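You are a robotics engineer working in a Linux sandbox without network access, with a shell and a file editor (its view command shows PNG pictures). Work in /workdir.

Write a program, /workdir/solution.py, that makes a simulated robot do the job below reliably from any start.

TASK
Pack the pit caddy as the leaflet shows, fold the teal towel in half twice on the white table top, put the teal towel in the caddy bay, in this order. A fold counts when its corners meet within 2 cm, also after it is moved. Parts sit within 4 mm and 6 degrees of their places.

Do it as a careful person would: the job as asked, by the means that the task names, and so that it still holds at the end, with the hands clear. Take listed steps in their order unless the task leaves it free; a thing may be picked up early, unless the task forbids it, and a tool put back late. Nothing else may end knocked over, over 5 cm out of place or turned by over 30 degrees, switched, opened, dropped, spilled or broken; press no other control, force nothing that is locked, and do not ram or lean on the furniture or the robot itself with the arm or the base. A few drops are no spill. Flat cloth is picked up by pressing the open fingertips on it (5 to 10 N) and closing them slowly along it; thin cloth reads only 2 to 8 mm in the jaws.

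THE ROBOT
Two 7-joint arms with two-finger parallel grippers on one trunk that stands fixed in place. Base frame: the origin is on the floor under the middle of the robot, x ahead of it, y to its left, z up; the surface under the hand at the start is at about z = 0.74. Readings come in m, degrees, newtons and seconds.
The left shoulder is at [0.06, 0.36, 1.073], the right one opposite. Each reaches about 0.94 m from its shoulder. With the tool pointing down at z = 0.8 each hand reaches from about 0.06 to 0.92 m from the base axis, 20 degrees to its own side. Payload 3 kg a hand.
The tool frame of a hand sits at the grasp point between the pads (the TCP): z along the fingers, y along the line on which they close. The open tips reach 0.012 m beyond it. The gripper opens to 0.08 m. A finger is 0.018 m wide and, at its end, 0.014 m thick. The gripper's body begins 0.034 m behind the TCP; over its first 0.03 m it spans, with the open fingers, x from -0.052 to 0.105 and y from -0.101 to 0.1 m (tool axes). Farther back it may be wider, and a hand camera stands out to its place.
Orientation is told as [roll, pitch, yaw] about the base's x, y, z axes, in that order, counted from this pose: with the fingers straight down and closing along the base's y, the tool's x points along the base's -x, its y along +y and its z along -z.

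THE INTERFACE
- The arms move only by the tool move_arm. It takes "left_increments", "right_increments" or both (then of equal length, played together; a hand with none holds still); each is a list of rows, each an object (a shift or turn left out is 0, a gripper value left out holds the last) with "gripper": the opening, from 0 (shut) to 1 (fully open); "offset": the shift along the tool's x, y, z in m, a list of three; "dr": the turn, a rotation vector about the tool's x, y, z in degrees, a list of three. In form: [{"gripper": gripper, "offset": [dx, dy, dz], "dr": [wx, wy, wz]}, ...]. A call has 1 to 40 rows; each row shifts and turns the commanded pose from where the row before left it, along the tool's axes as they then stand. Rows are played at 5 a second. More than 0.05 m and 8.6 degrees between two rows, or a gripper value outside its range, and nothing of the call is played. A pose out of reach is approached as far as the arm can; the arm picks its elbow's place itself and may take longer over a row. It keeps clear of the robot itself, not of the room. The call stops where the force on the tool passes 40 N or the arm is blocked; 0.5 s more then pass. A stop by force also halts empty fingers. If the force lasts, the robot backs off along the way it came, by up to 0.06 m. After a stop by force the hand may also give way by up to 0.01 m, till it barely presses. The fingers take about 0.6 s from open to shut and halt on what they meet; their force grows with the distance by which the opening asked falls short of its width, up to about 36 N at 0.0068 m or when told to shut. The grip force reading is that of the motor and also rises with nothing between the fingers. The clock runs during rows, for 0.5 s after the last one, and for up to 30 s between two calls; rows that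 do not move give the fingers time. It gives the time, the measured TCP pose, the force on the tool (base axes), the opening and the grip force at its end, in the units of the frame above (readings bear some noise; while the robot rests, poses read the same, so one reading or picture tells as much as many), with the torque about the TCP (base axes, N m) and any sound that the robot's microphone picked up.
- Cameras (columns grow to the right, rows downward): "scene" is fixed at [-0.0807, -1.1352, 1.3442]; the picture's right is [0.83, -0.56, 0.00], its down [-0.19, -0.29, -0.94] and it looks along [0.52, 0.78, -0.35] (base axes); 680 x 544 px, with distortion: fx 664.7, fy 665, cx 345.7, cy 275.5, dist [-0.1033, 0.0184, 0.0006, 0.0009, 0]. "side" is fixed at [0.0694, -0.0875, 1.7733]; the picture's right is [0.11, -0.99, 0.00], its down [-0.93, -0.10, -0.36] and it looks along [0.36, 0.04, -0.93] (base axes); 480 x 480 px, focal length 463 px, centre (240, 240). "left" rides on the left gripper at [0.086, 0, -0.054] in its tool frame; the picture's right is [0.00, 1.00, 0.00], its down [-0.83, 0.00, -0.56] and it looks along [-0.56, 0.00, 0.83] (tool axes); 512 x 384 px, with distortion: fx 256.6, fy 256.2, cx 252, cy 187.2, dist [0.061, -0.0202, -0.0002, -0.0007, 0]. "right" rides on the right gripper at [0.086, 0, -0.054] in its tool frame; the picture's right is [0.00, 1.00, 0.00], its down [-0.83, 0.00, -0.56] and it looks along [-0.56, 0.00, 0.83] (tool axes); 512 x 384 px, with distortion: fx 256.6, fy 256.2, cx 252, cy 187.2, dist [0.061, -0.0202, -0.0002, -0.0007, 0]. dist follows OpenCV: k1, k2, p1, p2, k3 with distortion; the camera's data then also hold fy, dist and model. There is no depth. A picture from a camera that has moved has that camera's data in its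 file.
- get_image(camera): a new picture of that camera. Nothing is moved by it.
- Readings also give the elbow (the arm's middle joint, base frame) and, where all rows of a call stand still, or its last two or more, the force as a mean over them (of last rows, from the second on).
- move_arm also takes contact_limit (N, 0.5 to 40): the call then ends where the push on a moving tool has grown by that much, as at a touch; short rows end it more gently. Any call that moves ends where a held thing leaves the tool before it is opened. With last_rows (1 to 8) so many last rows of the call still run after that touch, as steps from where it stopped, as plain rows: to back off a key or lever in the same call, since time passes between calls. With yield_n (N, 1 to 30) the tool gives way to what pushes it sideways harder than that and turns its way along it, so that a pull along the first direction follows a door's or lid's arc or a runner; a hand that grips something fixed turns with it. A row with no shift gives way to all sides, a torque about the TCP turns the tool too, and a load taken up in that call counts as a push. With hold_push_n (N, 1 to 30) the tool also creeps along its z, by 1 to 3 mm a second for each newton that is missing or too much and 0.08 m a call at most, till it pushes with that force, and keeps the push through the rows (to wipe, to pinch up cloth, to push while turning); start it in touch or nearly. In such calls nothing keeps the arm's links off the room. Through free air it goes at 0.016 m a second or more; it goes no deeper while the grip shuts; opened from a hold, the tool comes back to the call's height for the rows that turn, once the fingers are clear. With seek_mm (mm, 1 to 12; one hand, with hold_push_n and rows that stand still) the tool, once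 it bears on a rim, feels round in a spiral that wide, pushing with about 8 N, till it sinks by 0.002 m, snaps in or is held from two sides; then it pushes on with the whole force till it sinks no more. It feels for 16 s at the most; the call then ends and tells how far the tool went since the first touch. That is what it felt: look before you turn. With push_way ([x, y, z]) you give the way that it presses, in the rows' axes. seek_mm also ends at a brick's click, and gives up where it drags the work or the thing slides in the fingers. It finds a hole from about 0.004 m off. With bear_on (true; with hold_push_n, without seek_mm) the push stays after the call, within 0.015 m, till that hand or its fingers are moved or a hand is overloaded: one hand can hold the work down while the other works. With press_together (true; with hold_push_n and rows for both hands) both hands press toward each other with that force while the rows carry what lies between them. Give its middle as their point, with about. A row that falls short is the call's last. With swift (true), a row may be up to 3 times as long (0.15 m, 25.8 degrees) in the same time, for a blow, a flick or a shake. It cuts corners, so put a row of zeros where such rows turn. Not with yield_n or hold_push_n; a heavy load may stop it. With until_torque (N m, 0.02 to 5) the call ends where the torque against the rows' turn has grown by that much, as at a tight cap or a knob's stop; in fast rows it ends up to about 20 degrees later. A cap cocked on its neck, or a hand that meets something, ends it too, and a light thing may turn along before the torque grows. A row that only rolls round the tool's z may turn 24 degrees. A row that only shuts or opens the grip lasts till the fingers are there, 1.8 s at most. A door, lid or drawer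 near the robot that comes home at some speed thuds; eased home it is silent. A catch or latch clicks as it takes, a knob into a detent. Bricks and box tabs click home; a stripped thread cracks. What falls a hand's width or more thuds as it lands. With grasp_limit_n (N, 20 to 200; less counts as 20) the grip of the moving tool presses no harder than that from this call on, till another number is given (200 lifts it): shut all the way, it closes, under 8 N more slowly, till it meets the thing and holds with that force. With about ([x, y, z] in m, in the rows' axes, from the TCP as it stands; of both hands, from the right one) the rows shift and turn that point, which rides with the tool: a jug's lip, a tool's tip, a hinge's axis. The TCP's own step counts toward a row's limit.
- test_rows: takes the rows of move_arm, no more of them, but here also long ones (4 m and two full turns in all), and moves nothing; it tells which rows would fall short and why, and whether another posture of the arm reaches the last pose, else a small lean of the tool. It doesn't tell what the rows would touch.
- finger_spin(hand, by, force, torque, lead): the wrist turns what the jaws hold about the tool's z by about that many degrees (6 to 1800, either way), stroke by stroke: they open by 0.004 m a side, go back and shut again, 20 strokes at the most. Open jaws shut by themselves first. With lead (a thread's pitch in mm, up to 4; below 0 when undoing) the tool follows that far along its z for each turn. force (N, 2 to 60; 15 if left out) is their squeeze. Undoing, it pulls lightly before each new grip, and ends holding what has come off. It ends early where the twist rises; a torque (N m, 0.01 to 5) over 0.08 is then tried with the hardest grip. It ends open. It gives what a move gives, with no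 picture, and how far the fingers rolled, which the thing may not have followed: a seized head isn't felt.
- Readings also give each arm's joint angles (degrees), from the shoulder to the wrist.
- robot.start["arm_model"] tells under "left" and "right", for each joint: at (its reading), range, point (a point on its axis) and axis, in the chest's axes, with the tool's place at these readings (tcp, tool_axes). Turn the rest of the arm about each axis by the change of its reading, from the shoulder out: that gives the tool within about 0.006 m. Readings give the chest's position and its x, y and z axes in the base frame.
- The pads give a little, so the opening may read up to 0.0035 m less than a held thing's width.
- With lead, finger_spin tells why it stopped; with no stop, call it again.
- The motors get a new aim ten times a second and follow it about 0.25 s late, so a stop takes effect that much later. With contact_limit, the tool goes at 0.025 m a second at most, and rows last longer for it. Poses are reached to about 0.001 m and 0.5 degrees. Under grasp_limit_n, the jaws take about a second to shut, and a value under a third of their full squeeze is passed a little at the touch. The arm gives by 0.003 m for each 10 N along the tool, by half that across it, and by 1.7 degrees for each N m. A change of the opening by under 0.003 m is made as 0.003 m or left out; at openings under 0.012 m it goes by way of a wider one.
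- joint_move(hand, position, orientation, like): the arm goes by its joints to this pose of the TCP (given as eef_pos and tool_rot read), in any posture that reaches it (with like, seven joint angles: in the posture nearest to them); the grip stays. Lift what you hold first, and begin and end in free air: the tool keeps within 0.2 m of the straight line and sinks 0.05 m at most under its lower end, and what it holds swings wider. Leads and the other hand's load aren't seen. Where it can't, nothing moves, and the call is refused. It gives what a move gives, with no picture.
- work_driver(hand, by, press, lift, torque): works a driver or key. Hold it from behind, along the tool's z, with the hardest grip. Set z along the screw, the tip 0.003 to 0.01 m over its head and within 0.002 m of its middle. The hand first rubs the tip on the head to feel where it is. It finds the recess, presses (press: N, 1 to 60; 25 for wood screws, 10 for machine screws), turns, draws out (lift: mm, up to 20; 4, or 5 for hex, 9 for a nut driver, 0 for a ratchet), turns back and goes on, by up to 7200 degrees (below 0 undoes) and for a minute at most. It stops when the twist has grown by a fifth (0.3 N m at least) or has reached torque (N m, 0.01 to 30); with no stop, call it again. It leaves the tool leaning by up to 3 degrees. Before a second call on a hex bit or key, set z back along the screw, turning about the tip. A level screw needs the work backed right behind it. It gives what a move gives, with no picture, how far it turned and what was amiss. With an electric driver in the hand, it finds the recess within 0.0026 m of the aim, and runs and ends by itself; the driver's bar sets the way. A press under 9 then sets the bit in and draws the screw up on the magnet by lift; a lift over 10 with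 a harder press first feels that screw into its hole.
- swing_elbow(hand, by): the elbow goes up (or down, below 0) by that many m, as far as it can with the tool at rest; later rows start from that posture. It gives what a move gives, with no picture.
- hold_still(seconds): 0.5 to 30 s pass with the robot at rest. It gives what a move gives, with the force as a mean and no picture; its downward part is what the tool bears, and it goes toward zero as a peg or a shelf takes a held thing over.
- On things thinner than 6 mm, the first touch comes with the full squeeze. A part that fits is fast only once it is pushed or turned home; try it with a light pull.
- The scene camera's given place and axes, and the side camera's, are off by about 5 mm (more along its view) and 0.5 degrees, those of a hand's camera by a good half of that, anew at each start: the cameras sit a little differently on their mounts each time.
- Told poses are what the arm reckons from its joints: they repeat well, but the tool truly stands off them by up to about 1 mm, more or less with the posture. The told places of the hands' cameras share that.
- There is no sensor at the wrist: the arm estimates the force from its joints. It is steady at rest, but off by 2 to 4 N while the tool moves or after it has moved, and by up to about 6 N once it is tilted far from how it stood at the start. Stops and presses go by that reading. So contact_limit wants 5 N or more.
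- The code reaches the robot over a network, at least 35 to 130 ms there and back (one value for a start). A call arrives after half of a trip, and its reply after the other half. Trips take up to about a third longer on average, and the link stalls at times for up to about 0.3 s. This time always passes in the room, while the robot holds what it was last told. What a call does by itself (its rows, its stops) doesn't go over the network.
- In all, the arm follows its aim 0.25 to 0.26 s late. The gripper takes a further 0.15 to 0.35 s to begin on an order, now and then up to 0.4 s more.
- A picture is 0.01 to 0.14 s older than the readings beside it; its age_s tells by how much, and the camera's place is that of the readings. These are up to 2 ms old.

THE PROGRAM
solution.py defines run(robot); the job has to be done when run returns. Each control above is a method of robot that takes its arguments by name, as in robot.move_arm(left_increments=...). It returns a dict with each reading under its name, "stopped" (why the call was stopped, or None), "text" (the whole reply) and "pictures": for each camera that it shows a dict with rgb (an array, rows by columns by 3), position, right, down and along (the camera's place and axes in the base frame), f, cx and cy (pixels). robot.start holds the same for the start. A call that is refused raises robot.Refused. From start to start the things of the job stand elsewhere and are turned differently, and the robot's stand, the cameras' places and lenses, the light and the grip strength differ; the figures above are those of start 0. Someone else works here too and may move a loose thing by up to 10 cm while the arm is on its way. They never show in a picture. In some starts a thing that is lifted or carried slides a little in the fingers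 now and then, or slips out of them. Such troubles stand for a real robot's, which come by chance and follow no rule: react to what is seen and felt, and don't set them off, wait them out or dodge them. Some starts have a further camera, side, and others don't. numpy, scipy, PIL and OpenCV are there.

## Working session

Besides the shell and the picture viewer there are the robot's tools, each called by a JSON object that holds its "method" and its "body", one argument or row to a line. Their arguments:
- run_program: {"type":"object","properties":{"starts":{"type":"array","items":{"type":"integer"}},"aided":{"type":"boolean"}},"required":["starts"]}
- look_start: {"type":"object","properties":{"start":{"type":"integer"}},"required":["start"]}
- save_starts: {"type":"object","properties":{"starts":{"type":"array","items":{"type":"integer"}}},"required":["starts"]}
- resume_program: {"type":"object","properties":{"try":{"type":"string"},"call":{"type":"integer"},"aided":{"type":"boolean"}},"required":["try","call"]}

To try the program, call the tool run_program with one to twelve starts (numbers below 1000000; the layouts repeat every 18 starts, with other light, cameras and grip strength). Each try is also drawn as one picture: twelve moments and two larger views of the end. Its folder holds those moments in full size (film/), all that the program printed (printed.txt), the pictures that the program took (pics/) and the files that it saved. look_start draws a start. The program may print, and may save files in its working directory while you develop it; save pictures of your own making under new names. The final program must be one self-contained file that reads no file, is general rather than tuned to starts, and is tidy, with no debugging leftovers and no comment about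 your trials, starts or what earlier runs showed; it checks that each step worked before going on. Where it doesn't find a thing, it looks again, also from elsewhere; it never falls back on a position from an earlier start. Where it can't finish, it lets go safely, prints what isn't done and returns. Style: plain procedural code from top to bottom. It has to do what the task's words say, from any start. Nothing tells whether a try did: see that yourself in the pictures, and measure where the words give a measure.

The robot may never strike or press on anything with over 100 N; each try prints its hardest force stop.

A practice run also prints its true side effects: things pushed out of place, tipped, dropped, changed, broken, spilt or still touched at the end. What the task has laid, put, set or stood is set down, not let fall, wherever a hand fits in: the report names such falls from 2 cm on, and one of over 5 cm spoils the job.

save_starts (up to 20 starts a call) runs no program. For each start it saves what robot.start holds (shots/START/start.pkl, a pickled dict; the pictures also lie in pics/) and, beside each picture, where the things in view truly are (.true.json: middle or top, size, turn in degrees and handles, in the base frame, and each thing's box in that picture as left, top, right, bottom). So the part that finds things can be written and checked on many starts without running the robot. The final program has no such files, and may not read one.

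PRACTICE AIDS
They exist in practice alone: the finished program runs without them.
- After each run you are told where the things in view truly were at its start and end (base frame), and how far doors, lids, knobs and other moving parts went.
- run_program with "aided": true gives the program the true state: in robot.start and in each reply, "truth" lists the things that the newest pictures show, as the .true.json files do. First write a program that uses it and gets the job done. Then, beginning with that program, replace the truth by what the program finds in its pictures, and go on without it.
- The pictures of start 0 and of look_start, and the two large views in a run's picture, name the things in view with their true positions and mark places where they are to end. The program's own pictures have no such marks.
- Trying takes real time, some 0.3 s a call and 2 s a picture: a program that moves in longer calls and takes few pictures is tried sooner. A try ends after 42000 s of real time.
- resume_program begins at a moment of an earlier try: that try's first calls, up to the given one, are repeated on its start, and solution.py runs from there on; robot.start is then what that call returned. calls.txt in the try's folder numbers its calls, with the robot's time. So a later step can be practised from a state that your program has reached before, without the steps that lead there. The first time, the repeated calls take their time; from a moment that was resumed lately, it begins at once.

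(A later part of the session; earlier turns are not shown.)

```bash
cd /workdir; cat src/i_towel.py src/h_towel_see.py
```

```text
# ---------------------------------------------------------------- handling the towel

NIP_OPENING, NIP_PUSH, FINGERTIP = 0.05, 6, np.array([0.018, 0.014, 0.012])
NIP_PITCHES = (-15, 12)
HANDIEST = np.array([0.51, 0.0])  # Round this spot both hands reach best.


def fingertips_down(spot, yaw, pitch):
    """The poses at which the lowest line of the fingertips lies on the table, midway over the spot."""
    spot, yaw, pitch = np.asarray(spot, float), np.asarray(yaw, float), np.asarray(pitch, float)
    edge, (cos, sin) = np.sign(pitch) * FINGERTIP[0] / 2, np.moveaxis(direction(pitch), -1, 0)
    place = spot - direction(yaw) * (edge * cos - FINGERTIP[2] * sin)[..., None]
    height = state["table"] + FINGERTIP[2] * cos + edge * sin
    return np.stack(np.broadcast_arrays(place[..., 0], place[..., 1], height, 0.0, pitch, yaw), -1)


def abreast(goals, starts=None):
    """Ways to the goals on which two hands swing round each other, so that neither crosses the other's place."""
    ways = {hand: segment((starts or state["aim"])[hand], goal, 5) for hand, goal in goals.items()}
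    if len(goals) == 2:
        middles, gaps = (ways["left"] + ways["right"])[:, :2] / 2, (ways["left"] - ways["right"])[[0, -1], :2]
        halves = direction(90 + segment(*wrap(heading(gaps) - 90), 5)) * segment(*length(gaps), 5)[:, None] / 2
        for hand in goals:
            ways[hand][:, :2] = middles + SIDE[hand] * halves
    return {hand: way[1:] for hand, way in ways.items()}


def corner_nips(hand, corner, facing):
    """Poses for pinching a corner, with the hand facing about that way.

    On a flat corner one fingertip stands near the tip and the other one farther in. Where the cloth
    lies in folds, they close across the tip, so that they catch nothing else.
    """
    if corner["flat"]:
        closings = heading(corner["inward"]) + np.array([-44, 0, 44]) * (1 if corner["square"] else 0.6)
        spots = corner["tip"] + 0.017 * corner["inward"] + direction(closings) * (NIP_OPENING + FINGERTIP[1]) / 2
    else:
        closings = heading(corner["inward"]) + np.array([65, 90, 115])
        spots = np.tile(corner["tip"] + 0.026 * corner["inward"], (3, 1))
    yaws = wrist_yaw(hand, spots, facing + wrap(closings - 90 - facing, 180))[0]
    return np.vstack([fingertips_down(spots, yaws, pitch) for pitch in NIP_PITCHES])


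def cramped(hand, spots):
    """From 0 to 1, how near these spots are to the shoulder, where the arm presses less gently."""
    return ramp(length(spots[..., :2] - SHOULDERS[hand][:2]), 0.51, 0.43)


def free_hands(poses, cloud, opening=NIP_OPENING, margin=0.012):
    return all(clearance(raised(pose, 0.003), opening, cloud) > margin for pose in poses)


def nip(robot, poses, slide=0.0):
    """Presses the open fingertips on the cloth, pinches it up and takes them off the table.

    Hands that do so together must lean alike. With a slide of 1 the finger on the tool's -y side
    stays put and the other one goes the whole way.
    """
    def rise(by):
        move(robot, {hand: [raised(state["aim"][hand], by)] for hand in poses})

    move(robot, {hand: [raised(pose, 0.03)] for hand, pose in poses.items()}, step=0.03)
    trust_readings(*poses)
    if move(robot, {hand: [raised(pose, 0.005)] for hand, pose in poses.items()}, contact_limit=8) == "out of reach":
        return False
    width, down = state["width"][min(poses)], -UP @ tool_axes(poses[min(poses)])
    count = int(np.ceil(width / 0.005 - 0.1))
    rows = [{"gripper": float(opening / 0.08), "offset": [0, -slide * width / count / 2, 0]}
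            for opening in np.linspace(width, 0, count + 1)[1:]]
    reply = robot.move_arm(**{hand + "_increments": [{}] * 3 + rows + [{}] for hand in poses},
                           hold_push_n=NIP_PUSH - slide, push_way=down.tolist(), grasp_limit_n=200)
    note(reply, exact=poses)
    if reply["stopped"]:
        rise(0.002)
        note(robot.move_arm(**{hand + "_increments": [{"gripper": 0.0}] for hand in poses}))
    rise(0.006)
    return all(map(has_cloth, poses))


def has_cloth(hand, layers=2):
    """Whether at least so many layers of cloth lie between the fingers."""
    return {2: 0.0013, 4: 0.003}[layers] < state["width"][hand] < 0.03


def leave_cloth(robot, hands, opening=0.06):
    if hands:
        note(robot.move_arm(**{hand + "_increments": [{"gripper": opening / 0.08}] for hand in hands}))
        move(robot, {hand: [raised(state["aim"][hand], 0.06)] for hand in hands}, step=0.02)


def take_cloth(robot, poses):
    """Pinches the cloth with each hand at its pose; lets go again unless all of them get hold of it."""
    for hand, pose in poses.items():
        for _ in range(3):
            if nip(robot, {hand: pose}):
                break
            leave_cloth(robot, [hand], NIP_OPENING)
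        else:
            leave_cloth(robot, list(poses))
            return False
    return True


def pair_merit(outline, first, second):
    """How much it promises to lift the towel by these two corners.

    The ends of a long side are best. A short side helps too, but not twice running.
    """
    gap = second["tip"] - first["tip"]
    aimed = [ramp(abs(abs(wrap(heading(way) - heading(corner["inward"]))) - 45), 30, 14)
             for corner, way in ((first, gap), (second, -gap)) if corner["square"]]
    straight = max(edge_between(outline, first, second), edge_between(outline, second, first))
    short = 0.0 if 0.17 < state["spacing"] < TOWEL_SHORT else 0.7
    side = np.interp(length(gap), [0.12, 0.21, 0.29, 0.33, 0.4, 0.42], [0, short, short, 1, 1, 0])
    return np.interp(length(gap), [0.1, 0.4], [0.08, 0.22]) + side * (0.6 * min(aimed, default=0) + 0.4 * straight)


def plan_lift(robot, outline, corners):
    """Chooses two corners to lift the towel by, or else one; returns each hand's corner and pose.

    A little chance is mixed in, so that a choice that leads nowhere isn't made over and over.
    """
    plans, cloud = [], obstacles()
    corners = [(corner, corner["score"] * state["dice"].uniform(0.75, 1.25)) for corner in corners[:7]]
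    for (left, left_score), (right, right_score) in permutations(corners, 2):
        gap = left["tip"] - right["tip"]
        if length(gap) > 0.12 and abs(wrap(heading(gap) - 90)) < 92:
            facings, picks = {"left": heading(-gap), "right": heading(gap)}, dict(zip(HANDS, (left, right)))
            poses = {hand: corner_nips(hand, picks[hand], facings[hand])[order]
                     for hand, order in zip(HANDS, lattice(range(6), range(6)).T)}
            loads = effort({hand: np.stack([poses[hand], raised(poses[hand], 0.12)], 1) for hand in HANDS}, apart=0.11)
            square = sum(direction(2 * (poses[hand][:, 5] - facings[hand]))[:, 0] for hand in HANDS)
            ease = 0.8 + 0.1 * square - 0.1 * sum(cramped(hand, poses[hand]) for hand in HANDS)
            merits = left_score * right_score * pair_merit(outline, left, right) * ease
            plans += [(merits[k], loads[k], picks, {hand: poses[hand][k] for hand in HANDS}) for k in range(len(loads))]
    for hand, (corner, score), facing in product(HANDS, corners, (-90, 90)):
        plans += [(0.02 * score, effort({hand: np.array([pose, raised(pose, 0.12)])}), {hand: corner}, {hand: pose})
                  for pose in corner_nips(hand, corner, facing)]
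    tests = Counter()
    for _, load, picks, poses in sorted(plans, key=lambda plan: -plan[0] * (1 - 0.35 * plan[1])):
        on_table = all(pose[0] > state["front"] + 0.03 for pose in poses.values())
        if load < 1 and on_table and tests[len(poses)] < 12 and free_hands(poses.values(), cloud):
            tests[len(poses)] += 1
            if len(poses) == 1:
                hop(robot, {OTHER[hand]: rest_pose(OTHER[hand]) for hand in poses})
            if can_approach(robot, poses):
                return picks, poses
    return {}, {}


def approach(poses, height=0.26):
    """The ways on which the hands, from high over the table, come to hover over these poses."""
    ways = abreast({hand: at_height(pose, height) for hand, pose in poses.items()})
    return {hand: np.array([*ways[hand], raised(pose, 0.12)]) for hand, pose in poses.items()}


def can_approach(robot, poses, height=0.26):
    ways = approach(poses, height)
    return effort(ways) < 1.15 and in_reach(robot, {hand: [*ways[hand], raised(poses[hand], 0.003)] for hand in poses})


# Hanging cloth is laid along a course: how far the hands have travelled, and how high the fingertips are.
# A frame tells where: the place at which the hands' middle ends, the heading square to the line between
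# the hands, and the lead, which is 1 if they travel along that heading and -1 if against it.

def travel(frames):
    return direction(frames[..., 2]) * frames[..., 3:]


def free_frames(headings, leads, course, width):
    """The frames in which cloth of this width lands on the bare table, with a cost for lack of room."""
    x, y = state["walls"] - ROOM
    frames = lattice(span(x - 0.14, x + 0.31, 0.025), span(y - 0.66, y - 0.16, 0.025), headings, leads)
    rim = lattice(np.linspace(-course[-1, 0], 0.04, 5), np.linspace(-width / 2, width / 2, 5))
    ahead = travel(frames)[:, None]
    room = room_at(frames[:, None, :2] + ahead * rim[:, :1] + left_of(ahead) * rim[:, 1:]).min(axis=1)
    return frames[room > 0.01], 4 * np.maximum(0.08 - room[room > 0.01], 0)


def lay_ways(frames, pitches, spacing, course):
    ahead, ways = travel(frames)[:, None], {}
    for hand, pitch in pitches.items():
        spots = (frames[:, None, :2] + ahead * (course[:, :1] - course[-1, 0])
                 + left_of(direction(frames[:, 2:3])) * SIDE[hand] * spacing / 2)
        yaw = wrist_yaw(hand, frames, frames[:, 2] - 90 * SIDE[hand])[0]
        ways[hand] = fingertips_down(spots, yaw[:, None], pitch) + course[:, 1:] * np.eye(6)[2]
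        ways[hand][..., :2] = spots
    return ways


def rate_lays(frames, costs, pitches, spacing, course, apart=0.09):
    """The frames that the arms can manage, each with its cost and the hands' ways."""
    if not len(frames):
        return []
    ways = lay_ways(frames, pitches, spacing, course)
    idle = {hand: np.broadcast_to(state["aim"][hand], (len(frames), len(course), 6)) for hand in HANDS}
    loads = effort({**idle, **ways}, apart)
    return [(costs[k] + max(loads[k], 0.3) - 0.002 * sum(pitches.values()), frames[k],
             {hand: ways[hand][k] for hand in ways}) for k in np.flatnonzero(loads < 1.1)]


def lay_down(robot, lays, hands):
    """Lays the hanging cloth in the best of the rated ways that is free and in reach; False if there is none."""
    cloud, tried = obstacles(), []
    for _, frame, ways in sorted(lays, key=lambda lay: lay[0])[:1500]:
        if len(tried) > 14 or any(length((frame - other) * [1, 1, 0.003, 1]) < 0.04 for other in tried):
            continue
        if all(free_hands(way[:0:-1], cloud) for way in ways.values()):
            tried.append(frame)
            lead_in = abreast({hand: way[0] for hand, way in ways.items()})
            if (effort(lead_in) < max(effort(ways), 0.95) + 0.2
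                    and in_reach(robot, {hand: [*lead_in[hand], *ways[hand][1:]] for hand in hands})):
                state.update(way=travel(frame), towel=frame[:2].copy(), released=[way[-1, :2] for way in ways.values()])
                return not (move(robot, lead_in, step=0.02)
                            or move(robot, {hand: way[1:] for hand, way in ways.items()}, step=0.014))
    return False


def give_up(robot):
    """Lowers whatever cloth the hands hold to the table and leaves it there."""
    hands = [hand for hand in HANDS if has_cloth(hand)]
    for height in np.arange(0.03, SAFE_HEIGHT, 0.03) if hands else ():
        lowered = {hand: [at_height(state["aim"][hand], height)] for hand in hands}
        if all(free_hands(way, obstacles()) for way in lowered.values()):
            move(robot, lowered, step=0.02)
            state["towel"] = np.mean([state["aim"][hand][:2] for hand in hands], axis=0)
            break
    leave_cloth(robot, hands)
    state.update(folds=0, way=None)


def lift(robot, hands, height):
    """Lifts the cloth gently; False if a hand has lost it."""
    move(robot, {hand: [at_height(state["aim"][hand], height)] for hand in hands}, step=0.018)
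    return all(has_cloth(hand) for hand in hands)


def pull_taut(robot, widest):
    """Moves the hands apart till the cloth between them is straight; returns their distance."""
    def apart(by, **options):
        way = np.r_[unit((state["aim"]["left"] - state["aim"]["right"])[:2]), 0, 0, 0, 0]
        move(robot, {hand: [state["aim"][hand] + way * SIDE[hand] * by / 2] for hand in HANDS}, **options)

    def spacing():
        return length((state["pose"]["left"] - state["pose"]["right"])[:2])

    apart(widest - spacing(), step=0.0035, contact_limit=5)
    apart(-0.008)
    return spacing()


def hang_out(robot, hands):
    """Holds the towel up over the middle of the free table; returns the hands that still have it and their distance."""
    if not lift(robot, hands, 0.2):
        return go_on_alone(robot, hands)
    gap = length((state["aim"]["left"] - state["aim"]["right"])[:2])
    half, height = (gap / 2 - 0.005, 0.4) if len(hands) == 2 else (0.05, 0.48)
    middle = np.array([0.48, state["walls"][1] - ROOM[1] - 0.42, state["table"] + height, 0, -15, 0])
    move(robot, abreast({hand: middle + SIDE[hand] * np.array([0, half, 0, 0, 0, -90]) for hand in hands}), step=0.03)
    spacing = pull_taut(robot, 0.46) if len(hands) == 2 and all(map(has_cloth, hands)) else 0.0
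    return (hands, spacing) if all(map(has_cloth, hands)) else go_on_alone(robot, hands)


def go_on_alone(robot, hands):
    """Takes a hand that has lost the towel out of the way, and hangs the towel from the other one."""
    for hand in filter(has_cloth, hands):
        hop(robot, {OTHER[hand]: rest_pose(OTHER[hand])}, opening=0.08)
        return hang_out(robot, [hand])
    return [], 0.0


def spread_once(robot, outline, corners):
    """Lifts the towel by two corners, or else by one, lets it hang and lays it out again."""
    picks, poses = plan_lift(robot, outline, corners)
    if not poses or move(robot, approach(poses), opening=NIP_OPENING) or not take_cloth(robot, poses):
        return
    hands, spacing = hang_out(robot, list(poses))
    state.update(folds=0, spacing=spacing)
    neat = [hand for hand in hands if picks[hand]["flat"]]
    hem = -sum(SIDE[hand] * picks[hand]["inward"] @ direction(poses[hand][5] + 90) for hand in neat)
    leads = [np.sign(hem)] if abs(hem) > 0.5 else [-1, 1]
    hang = np.interp(spacing, [0, 0.1, 0.26, 0.33], [0.45, 0.35, TOWEL_LONG - 0.054, TOWEL_SHORT - 0.054])
    # Laid aslant, both a long and a short side can be taken next.
    slant = 90 if not spacing else 0 if spacing > (TOWEL_SHORT if len(neat) == 2 else TOWEL_LONG) else 42
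    for share in (1.0, 0.85, 0.6) if hands else ():
        course = np.array([[0, hang + 0.015], [0, hang - 0.004], [0.3 * hang * share, 0.83 * hang],
                           [(hang + 0.04) * share, 0.035]])
        headings = np.arange(-48, 49, 12) if spacing else np.arange(-180, 180, 15)
        frames, costs = free_frames(headings, leads, course, max(spacing + 0.05, 0.2))
        costs += 0.012 * np.abs(np.abs(wrap(frames[:, 2], 180)) - slant)
        costs += 2 * length(frames[:, :2] - travel(frames) * hang / 2 - HANDIEST)
        lays = [lay for pitches in lattice(*[NIP_PITCHES] * len(hands))
                for lay in rate_lays(frames, costs, dict(zip(hands, pitches)), spacing, course)]
        if lay_down(robot, lays, hands):
            state["towel"] -= state["way"] * hang / 2
            return leave_cloth(robot, hands)
    give_up(robot)


# ---------------------------------------------------------------- seeing the towel

TOWEL_LONG, TOWEL_SHORT = 0.389, 0.275
OUTLINE_GAP = 0.002


def plan_view(views, name, low, high, gap, height=0.002):
    """A layer as seen from above on a level: one map for each view, NaN where it doesn't show."""
    xs, ys = np.arange(low[0], high[0], gap), np.arange(low[1], high[1], gap)
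    cells = lattice(xs, ys, [state["table"] + height])
    return np.array([sample(layer(view, name), project(view, cells)).reshape(len(xs), len(ys)) for view in views])


def towel_outline(views, low, high, gap=0.001, height=0.002):
    """The outline of the teal patch that the views agree on, counterclockwise; or None."""
    teal = np.nan_to_num(np.fmin.reduce(plan_view(views, "teal", low, high, gap, height)))
    teal = cv2.morphologyEx(cv2.GaussianBlur(teal, (0, 0), 0.8), cv2.MORPH_CLOSE, np.ones((5, 5), np.uint8))
    patches, _ = cv2.findContours(np.uint8(teal > 0.45), cv2.RETR_EXTERNAL, cv2.CHAIN_APPROX_NONE)
    patch = max(patches, key=cv2.contourArea, default=None)
    if patch is None or cv2.contourArea(patch) * gap ** 2 < 0.001:
        return None
    line = ndimage.gaussian_filter1d(patch[:, 0, ::-1] * gap + np.asarray(low)[:2], 1.5, axis=0, mode="wrap")
    line = line[::int(np.sign(area_of(line)))]
    along = np.r_[0, np.cumsum(length(np.diff(line, axis=0)))]
    return np.c_[tuple(np.interp(np.arange(0, along[-1], OUTLINE_GAP), along, line[:, k]) for k in (0, 1))]


def area_of(outline):
    return np.sum(outline[:, 0] * np.roll(outline[:, 1], -1) - outline[:, 1] * np.roll(outline[:, 0], -1)) / 2


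def left_of(way):
    return np.asarray(way)[..., ::-1] * [-1, 1]


def straight_run(points):
    """The line along which these points set out: a point on it, its way, and how far they keep to it."""
    for count in range(8, min(len(points), 30), 2):
        middle = points[2:count].mean(axis=0)
        way = unit((points[2:count] - middle).T @ np.arange(count - 2))
        if count > 8 and np.abs((points[2:count] - middle) @ left_of(way)).max() > 0.0015:
            break
        run = middle, way, count * OUTLINE_GAP
    return run


def flatness(views, tip, inward):
    """How evenly the cloth is shaded behind a corner, from 0 (in folds) to 1 (flat)."""
    reach, aside = lattice(span(0.012, 0.065, 0.003), span(-25, 25, 5)).T
    points = np.c_[tip + reach[:, None] * direction(heading(inward) + aside), 0 * reach + state["table"] + 0.002]
    shades = [np.log(sample(cv2.GaussianBlur(layer(view, "bright"), (0, 0), 1), project(view, points)) + 0.001)
              for view in views]
    return ramp(np.mean([shade.std() for shade in shades if np.isfinite(shade).all()] or 1), 0.12, 0.06)


def corners_of(outline, views):
    """The outline's pointed places, those first that look most like a corner of the towel."""
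    sharp, pointed = (wrap(heading(np.roll(outline, -reach, axis=0) - outline)
                           - heading(outline - np.roll(outline, reach, axis=0))) for reach in (8, 20))
    corners = []
    for index in np.flatnonzero((sharp > 25) & (sharp == ndimage.maximum_filter1d(sharp, 21, mode="wrap"))):
        onward = np.roll(outline, -index, axis=0)
        (a, way_a, run_a), (b, way_b, run_b) = straight_run(onward), straight_run(np.roll(onward[::-1], 1, axis=0))
        angle = (heading(way_b) - heading(way_a)) % 360
        tip = a + way_a * np.linalg.lstsq(np.c_[way_a, -way_b], b - a, rcond=None)[0][0]
        inward = direction(heading(way_a) + angle / 2)
        square = (np.exp(-((angle - 92) / 18) ** 2) * ramp(length(outline - tip).min(), 0.008, 0.004)
                  * (0.4 + 0.3 * ramp(run_a, 0.016, 0.05) + 0.3 * ramp(run_b, 0.016, 0.05)))
        if square < 0.25:
            tip, inward = onward[0], left_of(unit(onward[12] - onward[-12]))
        even = flatness(views, tip, inward)
        score = max(square * (0.35 + 0.65 * even), 0.08 + 0.17 * ramp(pointed[index], 30, 120))
        puckered = any(length(tip - spot) < 0.07 for spot in state["released"])
        corners.append({"tip": tip, "inward": inward, "square": square > 0.25, "flat": even > 0.4, "index": index,
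                        "score": score * (0.6 if puckered else 1.0)})
    return sorted(corners, key=lambda corner: -corner["score"])


def edge_between(outline, first, second):
    """How straight the outline runs from one corner to the other, from 0 to 1."""
    stretch = np.roll(outline, -first["index"], axis=0)[:(second["index"] - first["index"]) % len(outline)]
    off = (stretch - first["tip"]) @ left_of(unit(second["tip"] - first["tip"]))
    return ramp(np.abs(off).max(), 0.035, 0.012)


def rectangle_of(outline):
    """The four corners of the outline's straight sides, counterclockwise from a long side; and its worst stray."""
    corners = cv2.boxPoints(cv2.minAreaRect(np.float32(outline))).astype(float)
    corners = corners[::int(np.sign(area_of(corners)))]
    if length(corners[1] - corners[0]) < length(corners[2] - corners[1]):
        corners = np.roll(corners, 1, axis=0)
    for _ in range(3):
        normals = left_of(unit(np.roll(corners, -1, axis=0) - corners))
        off = dot(outline[:, None] - corners, normals)
        side = off.argmin(axis=1)
        lines = [cv2.fitLine(np.float32(outline[side == k] * 1000), cv2.DIST_HUBER, 0, 0.01, 0.01).ravel()
                 for k in range(4) if np.sum(side == k) > 5]
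        if len(lines) < 4:
            break
        corners = np.array([a[2:] + a[:2] * np.linalg.lstsq(np.c_[a[:2], -b[:2]], b[2:] - a[2:], rcond=None)[0][0]
                            for a, b in zip(np.roll(lines, 1, axis=0), lines)], float) / 1000
    missing = length(outline[:, None] - corners).min(axis=0).max()
    return corners, max(np.abs(off.min(axis=1)).max(), missing * 0.7)


def clean_edge(outline, way):
    """The two corners of a long side of the towel that lies flat to beyond the middle, counterclockwise; or None.

    A hem that was held may be tucked under a little, so only the side that trailed along this way counts,
    unless the towel shows its full width.
    """
    corners = rectangle_of(outline)[0]
    for first, second in (corners[:2], corners[2:]):
        ahead = unit(second - first)
        along, depth = (outline - first) @ ahead, (outline - first) @ left_of(ahead)
        flanks = [along[(depth > 0.02) & (depth < TOWEL_SHORT / 2 + 0.025) & (side * (along - TOWEL_LONG / 2) > 0)]
                  for side in (-1, 1)]
        if min(map(len, flanks)) < 50 or max(map(np.ptp, flanks)) > 0.02:
            continue
        start, end = map(np.median, flanks)
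        base = depth[(depth < 0.1) & (along > start + 0.025) & (along < end - 0.025)]
        trailed = way is not None and left_of(ahead) @ way > 0.7
        tucked = TOWEL_SHORT - np.median(depth[depth > 0.19].tolist() or 0)
        ends = first + start * ahead, first + end * ahead
        if (abs(end - start - TOWEL_LONG) < 0.018 and len(base) and np.abs(base).max() < 0.011
                and all(length(outline - corner).min() < 0.013 for corner in ends)
                and -0.02 < tucked < (0.068 if trailed else 0.008)):
            return ends
    return None


def loop_of(outline, way, along, across, ragged):
    """The middle and the outward way of the folded side that led along this way; None unless the fold is neat.

    Neat is a rectangle of about this size along that side and across it. If the corners of the
    layers don't meet, one layer stands out and the rectangle is too large or too ragged.
    """
    corners, stray = rectangle_of(outline)
    sides = np.roll(corners, -1, axis=0) - corners
    lead = (-left_of(unit(sides)) @ way).argmax()
    excess = length(np.roll(sides, -lead, axis=0)) - [along, across] * 2
    if stray > ragged or excess.max() > 0.010 or excess.min() < -0.021:
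        return None
    outward = unit(-left_of(sides[lead] - sides[lead - 2]))
    return corners.mean(axis=0) + outward * ((corners[lead] + sides[lead] / 2 - corners.mean(axis=0)) @ outward), outward


def edge_near(view, spot, outward):
    """The towel's edge where it is expected at this spot, as seen from near; None if it isn't there."""
    steps = np.arange(-0.025, 0.0251, 0.0005)
    spots = spot + steps[:, None, None] * outward + span(-0.015, 0.015, 0.003)[:, None] * left_of(outward)
    points = np.dstack([spots, np.full(spots.shape[:2], state["table"] + 0.003)])
    teal = np.nan_to_num(sample(layer(view, "teal"), project(view, points))) > 0.45
    if teal[:20].mean() < 0.7 or teal[-20:].mean() > 0.3:
        return None
    return spot + outward * np.median(steps[-1 - teal[::-1].argmax(axis=0)])


def work_area():
    """The low and high corner of the part of the table where the towel is looked for."""
    x, y = state["walls"] - ROOM
    return np.array([state.get("front", x - 0.30), y - 0.95]), np.array([x + 0.48, y + 0.2])


def centre_of(outline):
    return (outline.min(axis=0) + outline.max(axis=0)) / 2


def front_edge(views):
    """Where the white table top begins."""
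    x, y = state["walls"] - ROOM
    white = np.nan_to_num(plan_view(views, "white", [x - 0.3, y - 0.65], [x, y - 0.2], 0.002)).max(axis=0)
    return x - 0.294 + 0.002 * np.flatnonzero(white.mean(axis=1) < 0.3).max(initial=0)


def chart_table(robot):
    """Notes where the towel and the other heap of cloth lie, and how much room each spot of the table has."""
    x, y = state["walls"] - ROOM
    spots = (("right", 0.0, -0.88, 20), ("right", 0.1, -0.5, 5), ("left", 0.0, -0.3, 20))
    views = [look_from(robot, hand, np.array([x + ahead, y + aside, state["table"] + 0.36, 0, pitch, 0]))
             for hand, ahead, aside, pitch in spots]
    state.setdefault("front", front_edge(views))
    low, high = work_area()
    outline = towel_outline(views, low, high)
    if outline is None:
        raise Unfinished("the towel was not found")
    state["towel"] = centre_of(outline)
    cells = lattice(np.arange(low[0], high[0], 0.01), np.arange(low[1], high[1], 0.01), [state["table"]])
    state["heaps"] = {"shirt": heap_cloud(views, "yellow", cells[cells[:, 1] < y - 0.25], 0.14)}
    bare = np.nan_to_num([plan_view(views, name, low, high, 0.01) for name in ("white", "teal")]).max(axis=(0, 1))
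    bare = ndimage.binary_closing(np.pad(bare > 0.4, 2), iterations=2)
    to_rim = ndimage.distance_transform_edt(bare)[2:-2, 2:-2] * 0.01 - 0.02
    to_things = cKDTree(obstacles()[:, :2]).query(cells[:, :2])[0].reshape(to_rim.shape)
    state["room"] = np.minimum(2 * to_rim, to_things)


def room_at(spots):
    return np.nan_to_num(sample(state["room"].T, (spots[..., :2] - work_area()[0]) / 0.01))


def stand_back(robot):
    """Takes the hands up and away from each other, and raises the elbows."""
    aims = state["aim"]
    apart = min(aims["left"][1] - aims["right"][1] - 0.34, 0)
    ways = {hand: [np.r_[aims[hand][0], aims[hand][1] + share * apart * (hand == "right"),
                         max(aims[hand][2], state["table"] + height), aims[hand][3:]]
                   for share, height in ((0.3, 0.16), (1, SAFE_HEIGHT))] for hand in HANDS}
    if move(robot, ways):
        for hand in HANDS[::-1] * 2:
            go(robot, hand, ways[hand][1], step=0.02)
    for hand in HANDS:
        note(robot.swing_elbow(hand=hand, by=0.2))
    unwind(robot)


def see_towel(robot):
    """Looks at the towel from two sides; returns its outline and its likely corners."""
    def vantage():
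        return np.clip(state["towel"], [0.45, -0.4], [0.6, 0.15])

    for _ in range(3):
        stand_back(robot)
        x, y = vantage()
        poses = {hand: np.array([x - 0.09 * side, y + 0.145 * side, state["table"] + 0.36, 0, -3, -90 * side])
                 for hand, side in SIDE.items()}
        if move(robot, abreast(poses), opening=0.08):
            park(robot)
        views = [look(robot, hand) for hand in HANDS]
        outline = towel_outline(views, *work_area())
        if outline is None:
            chart_table(robot)
            continue
        state["towel"] = centre_of(outline)
        if abs(vantage()[1] - y) < max(0.26 - np.ptp(outline[:, 1]) / 2, 0.035):
            break
    if outline is None:
        raise Unfinished("the towel was not found")
    return outline, corners_of(outline, views)
```

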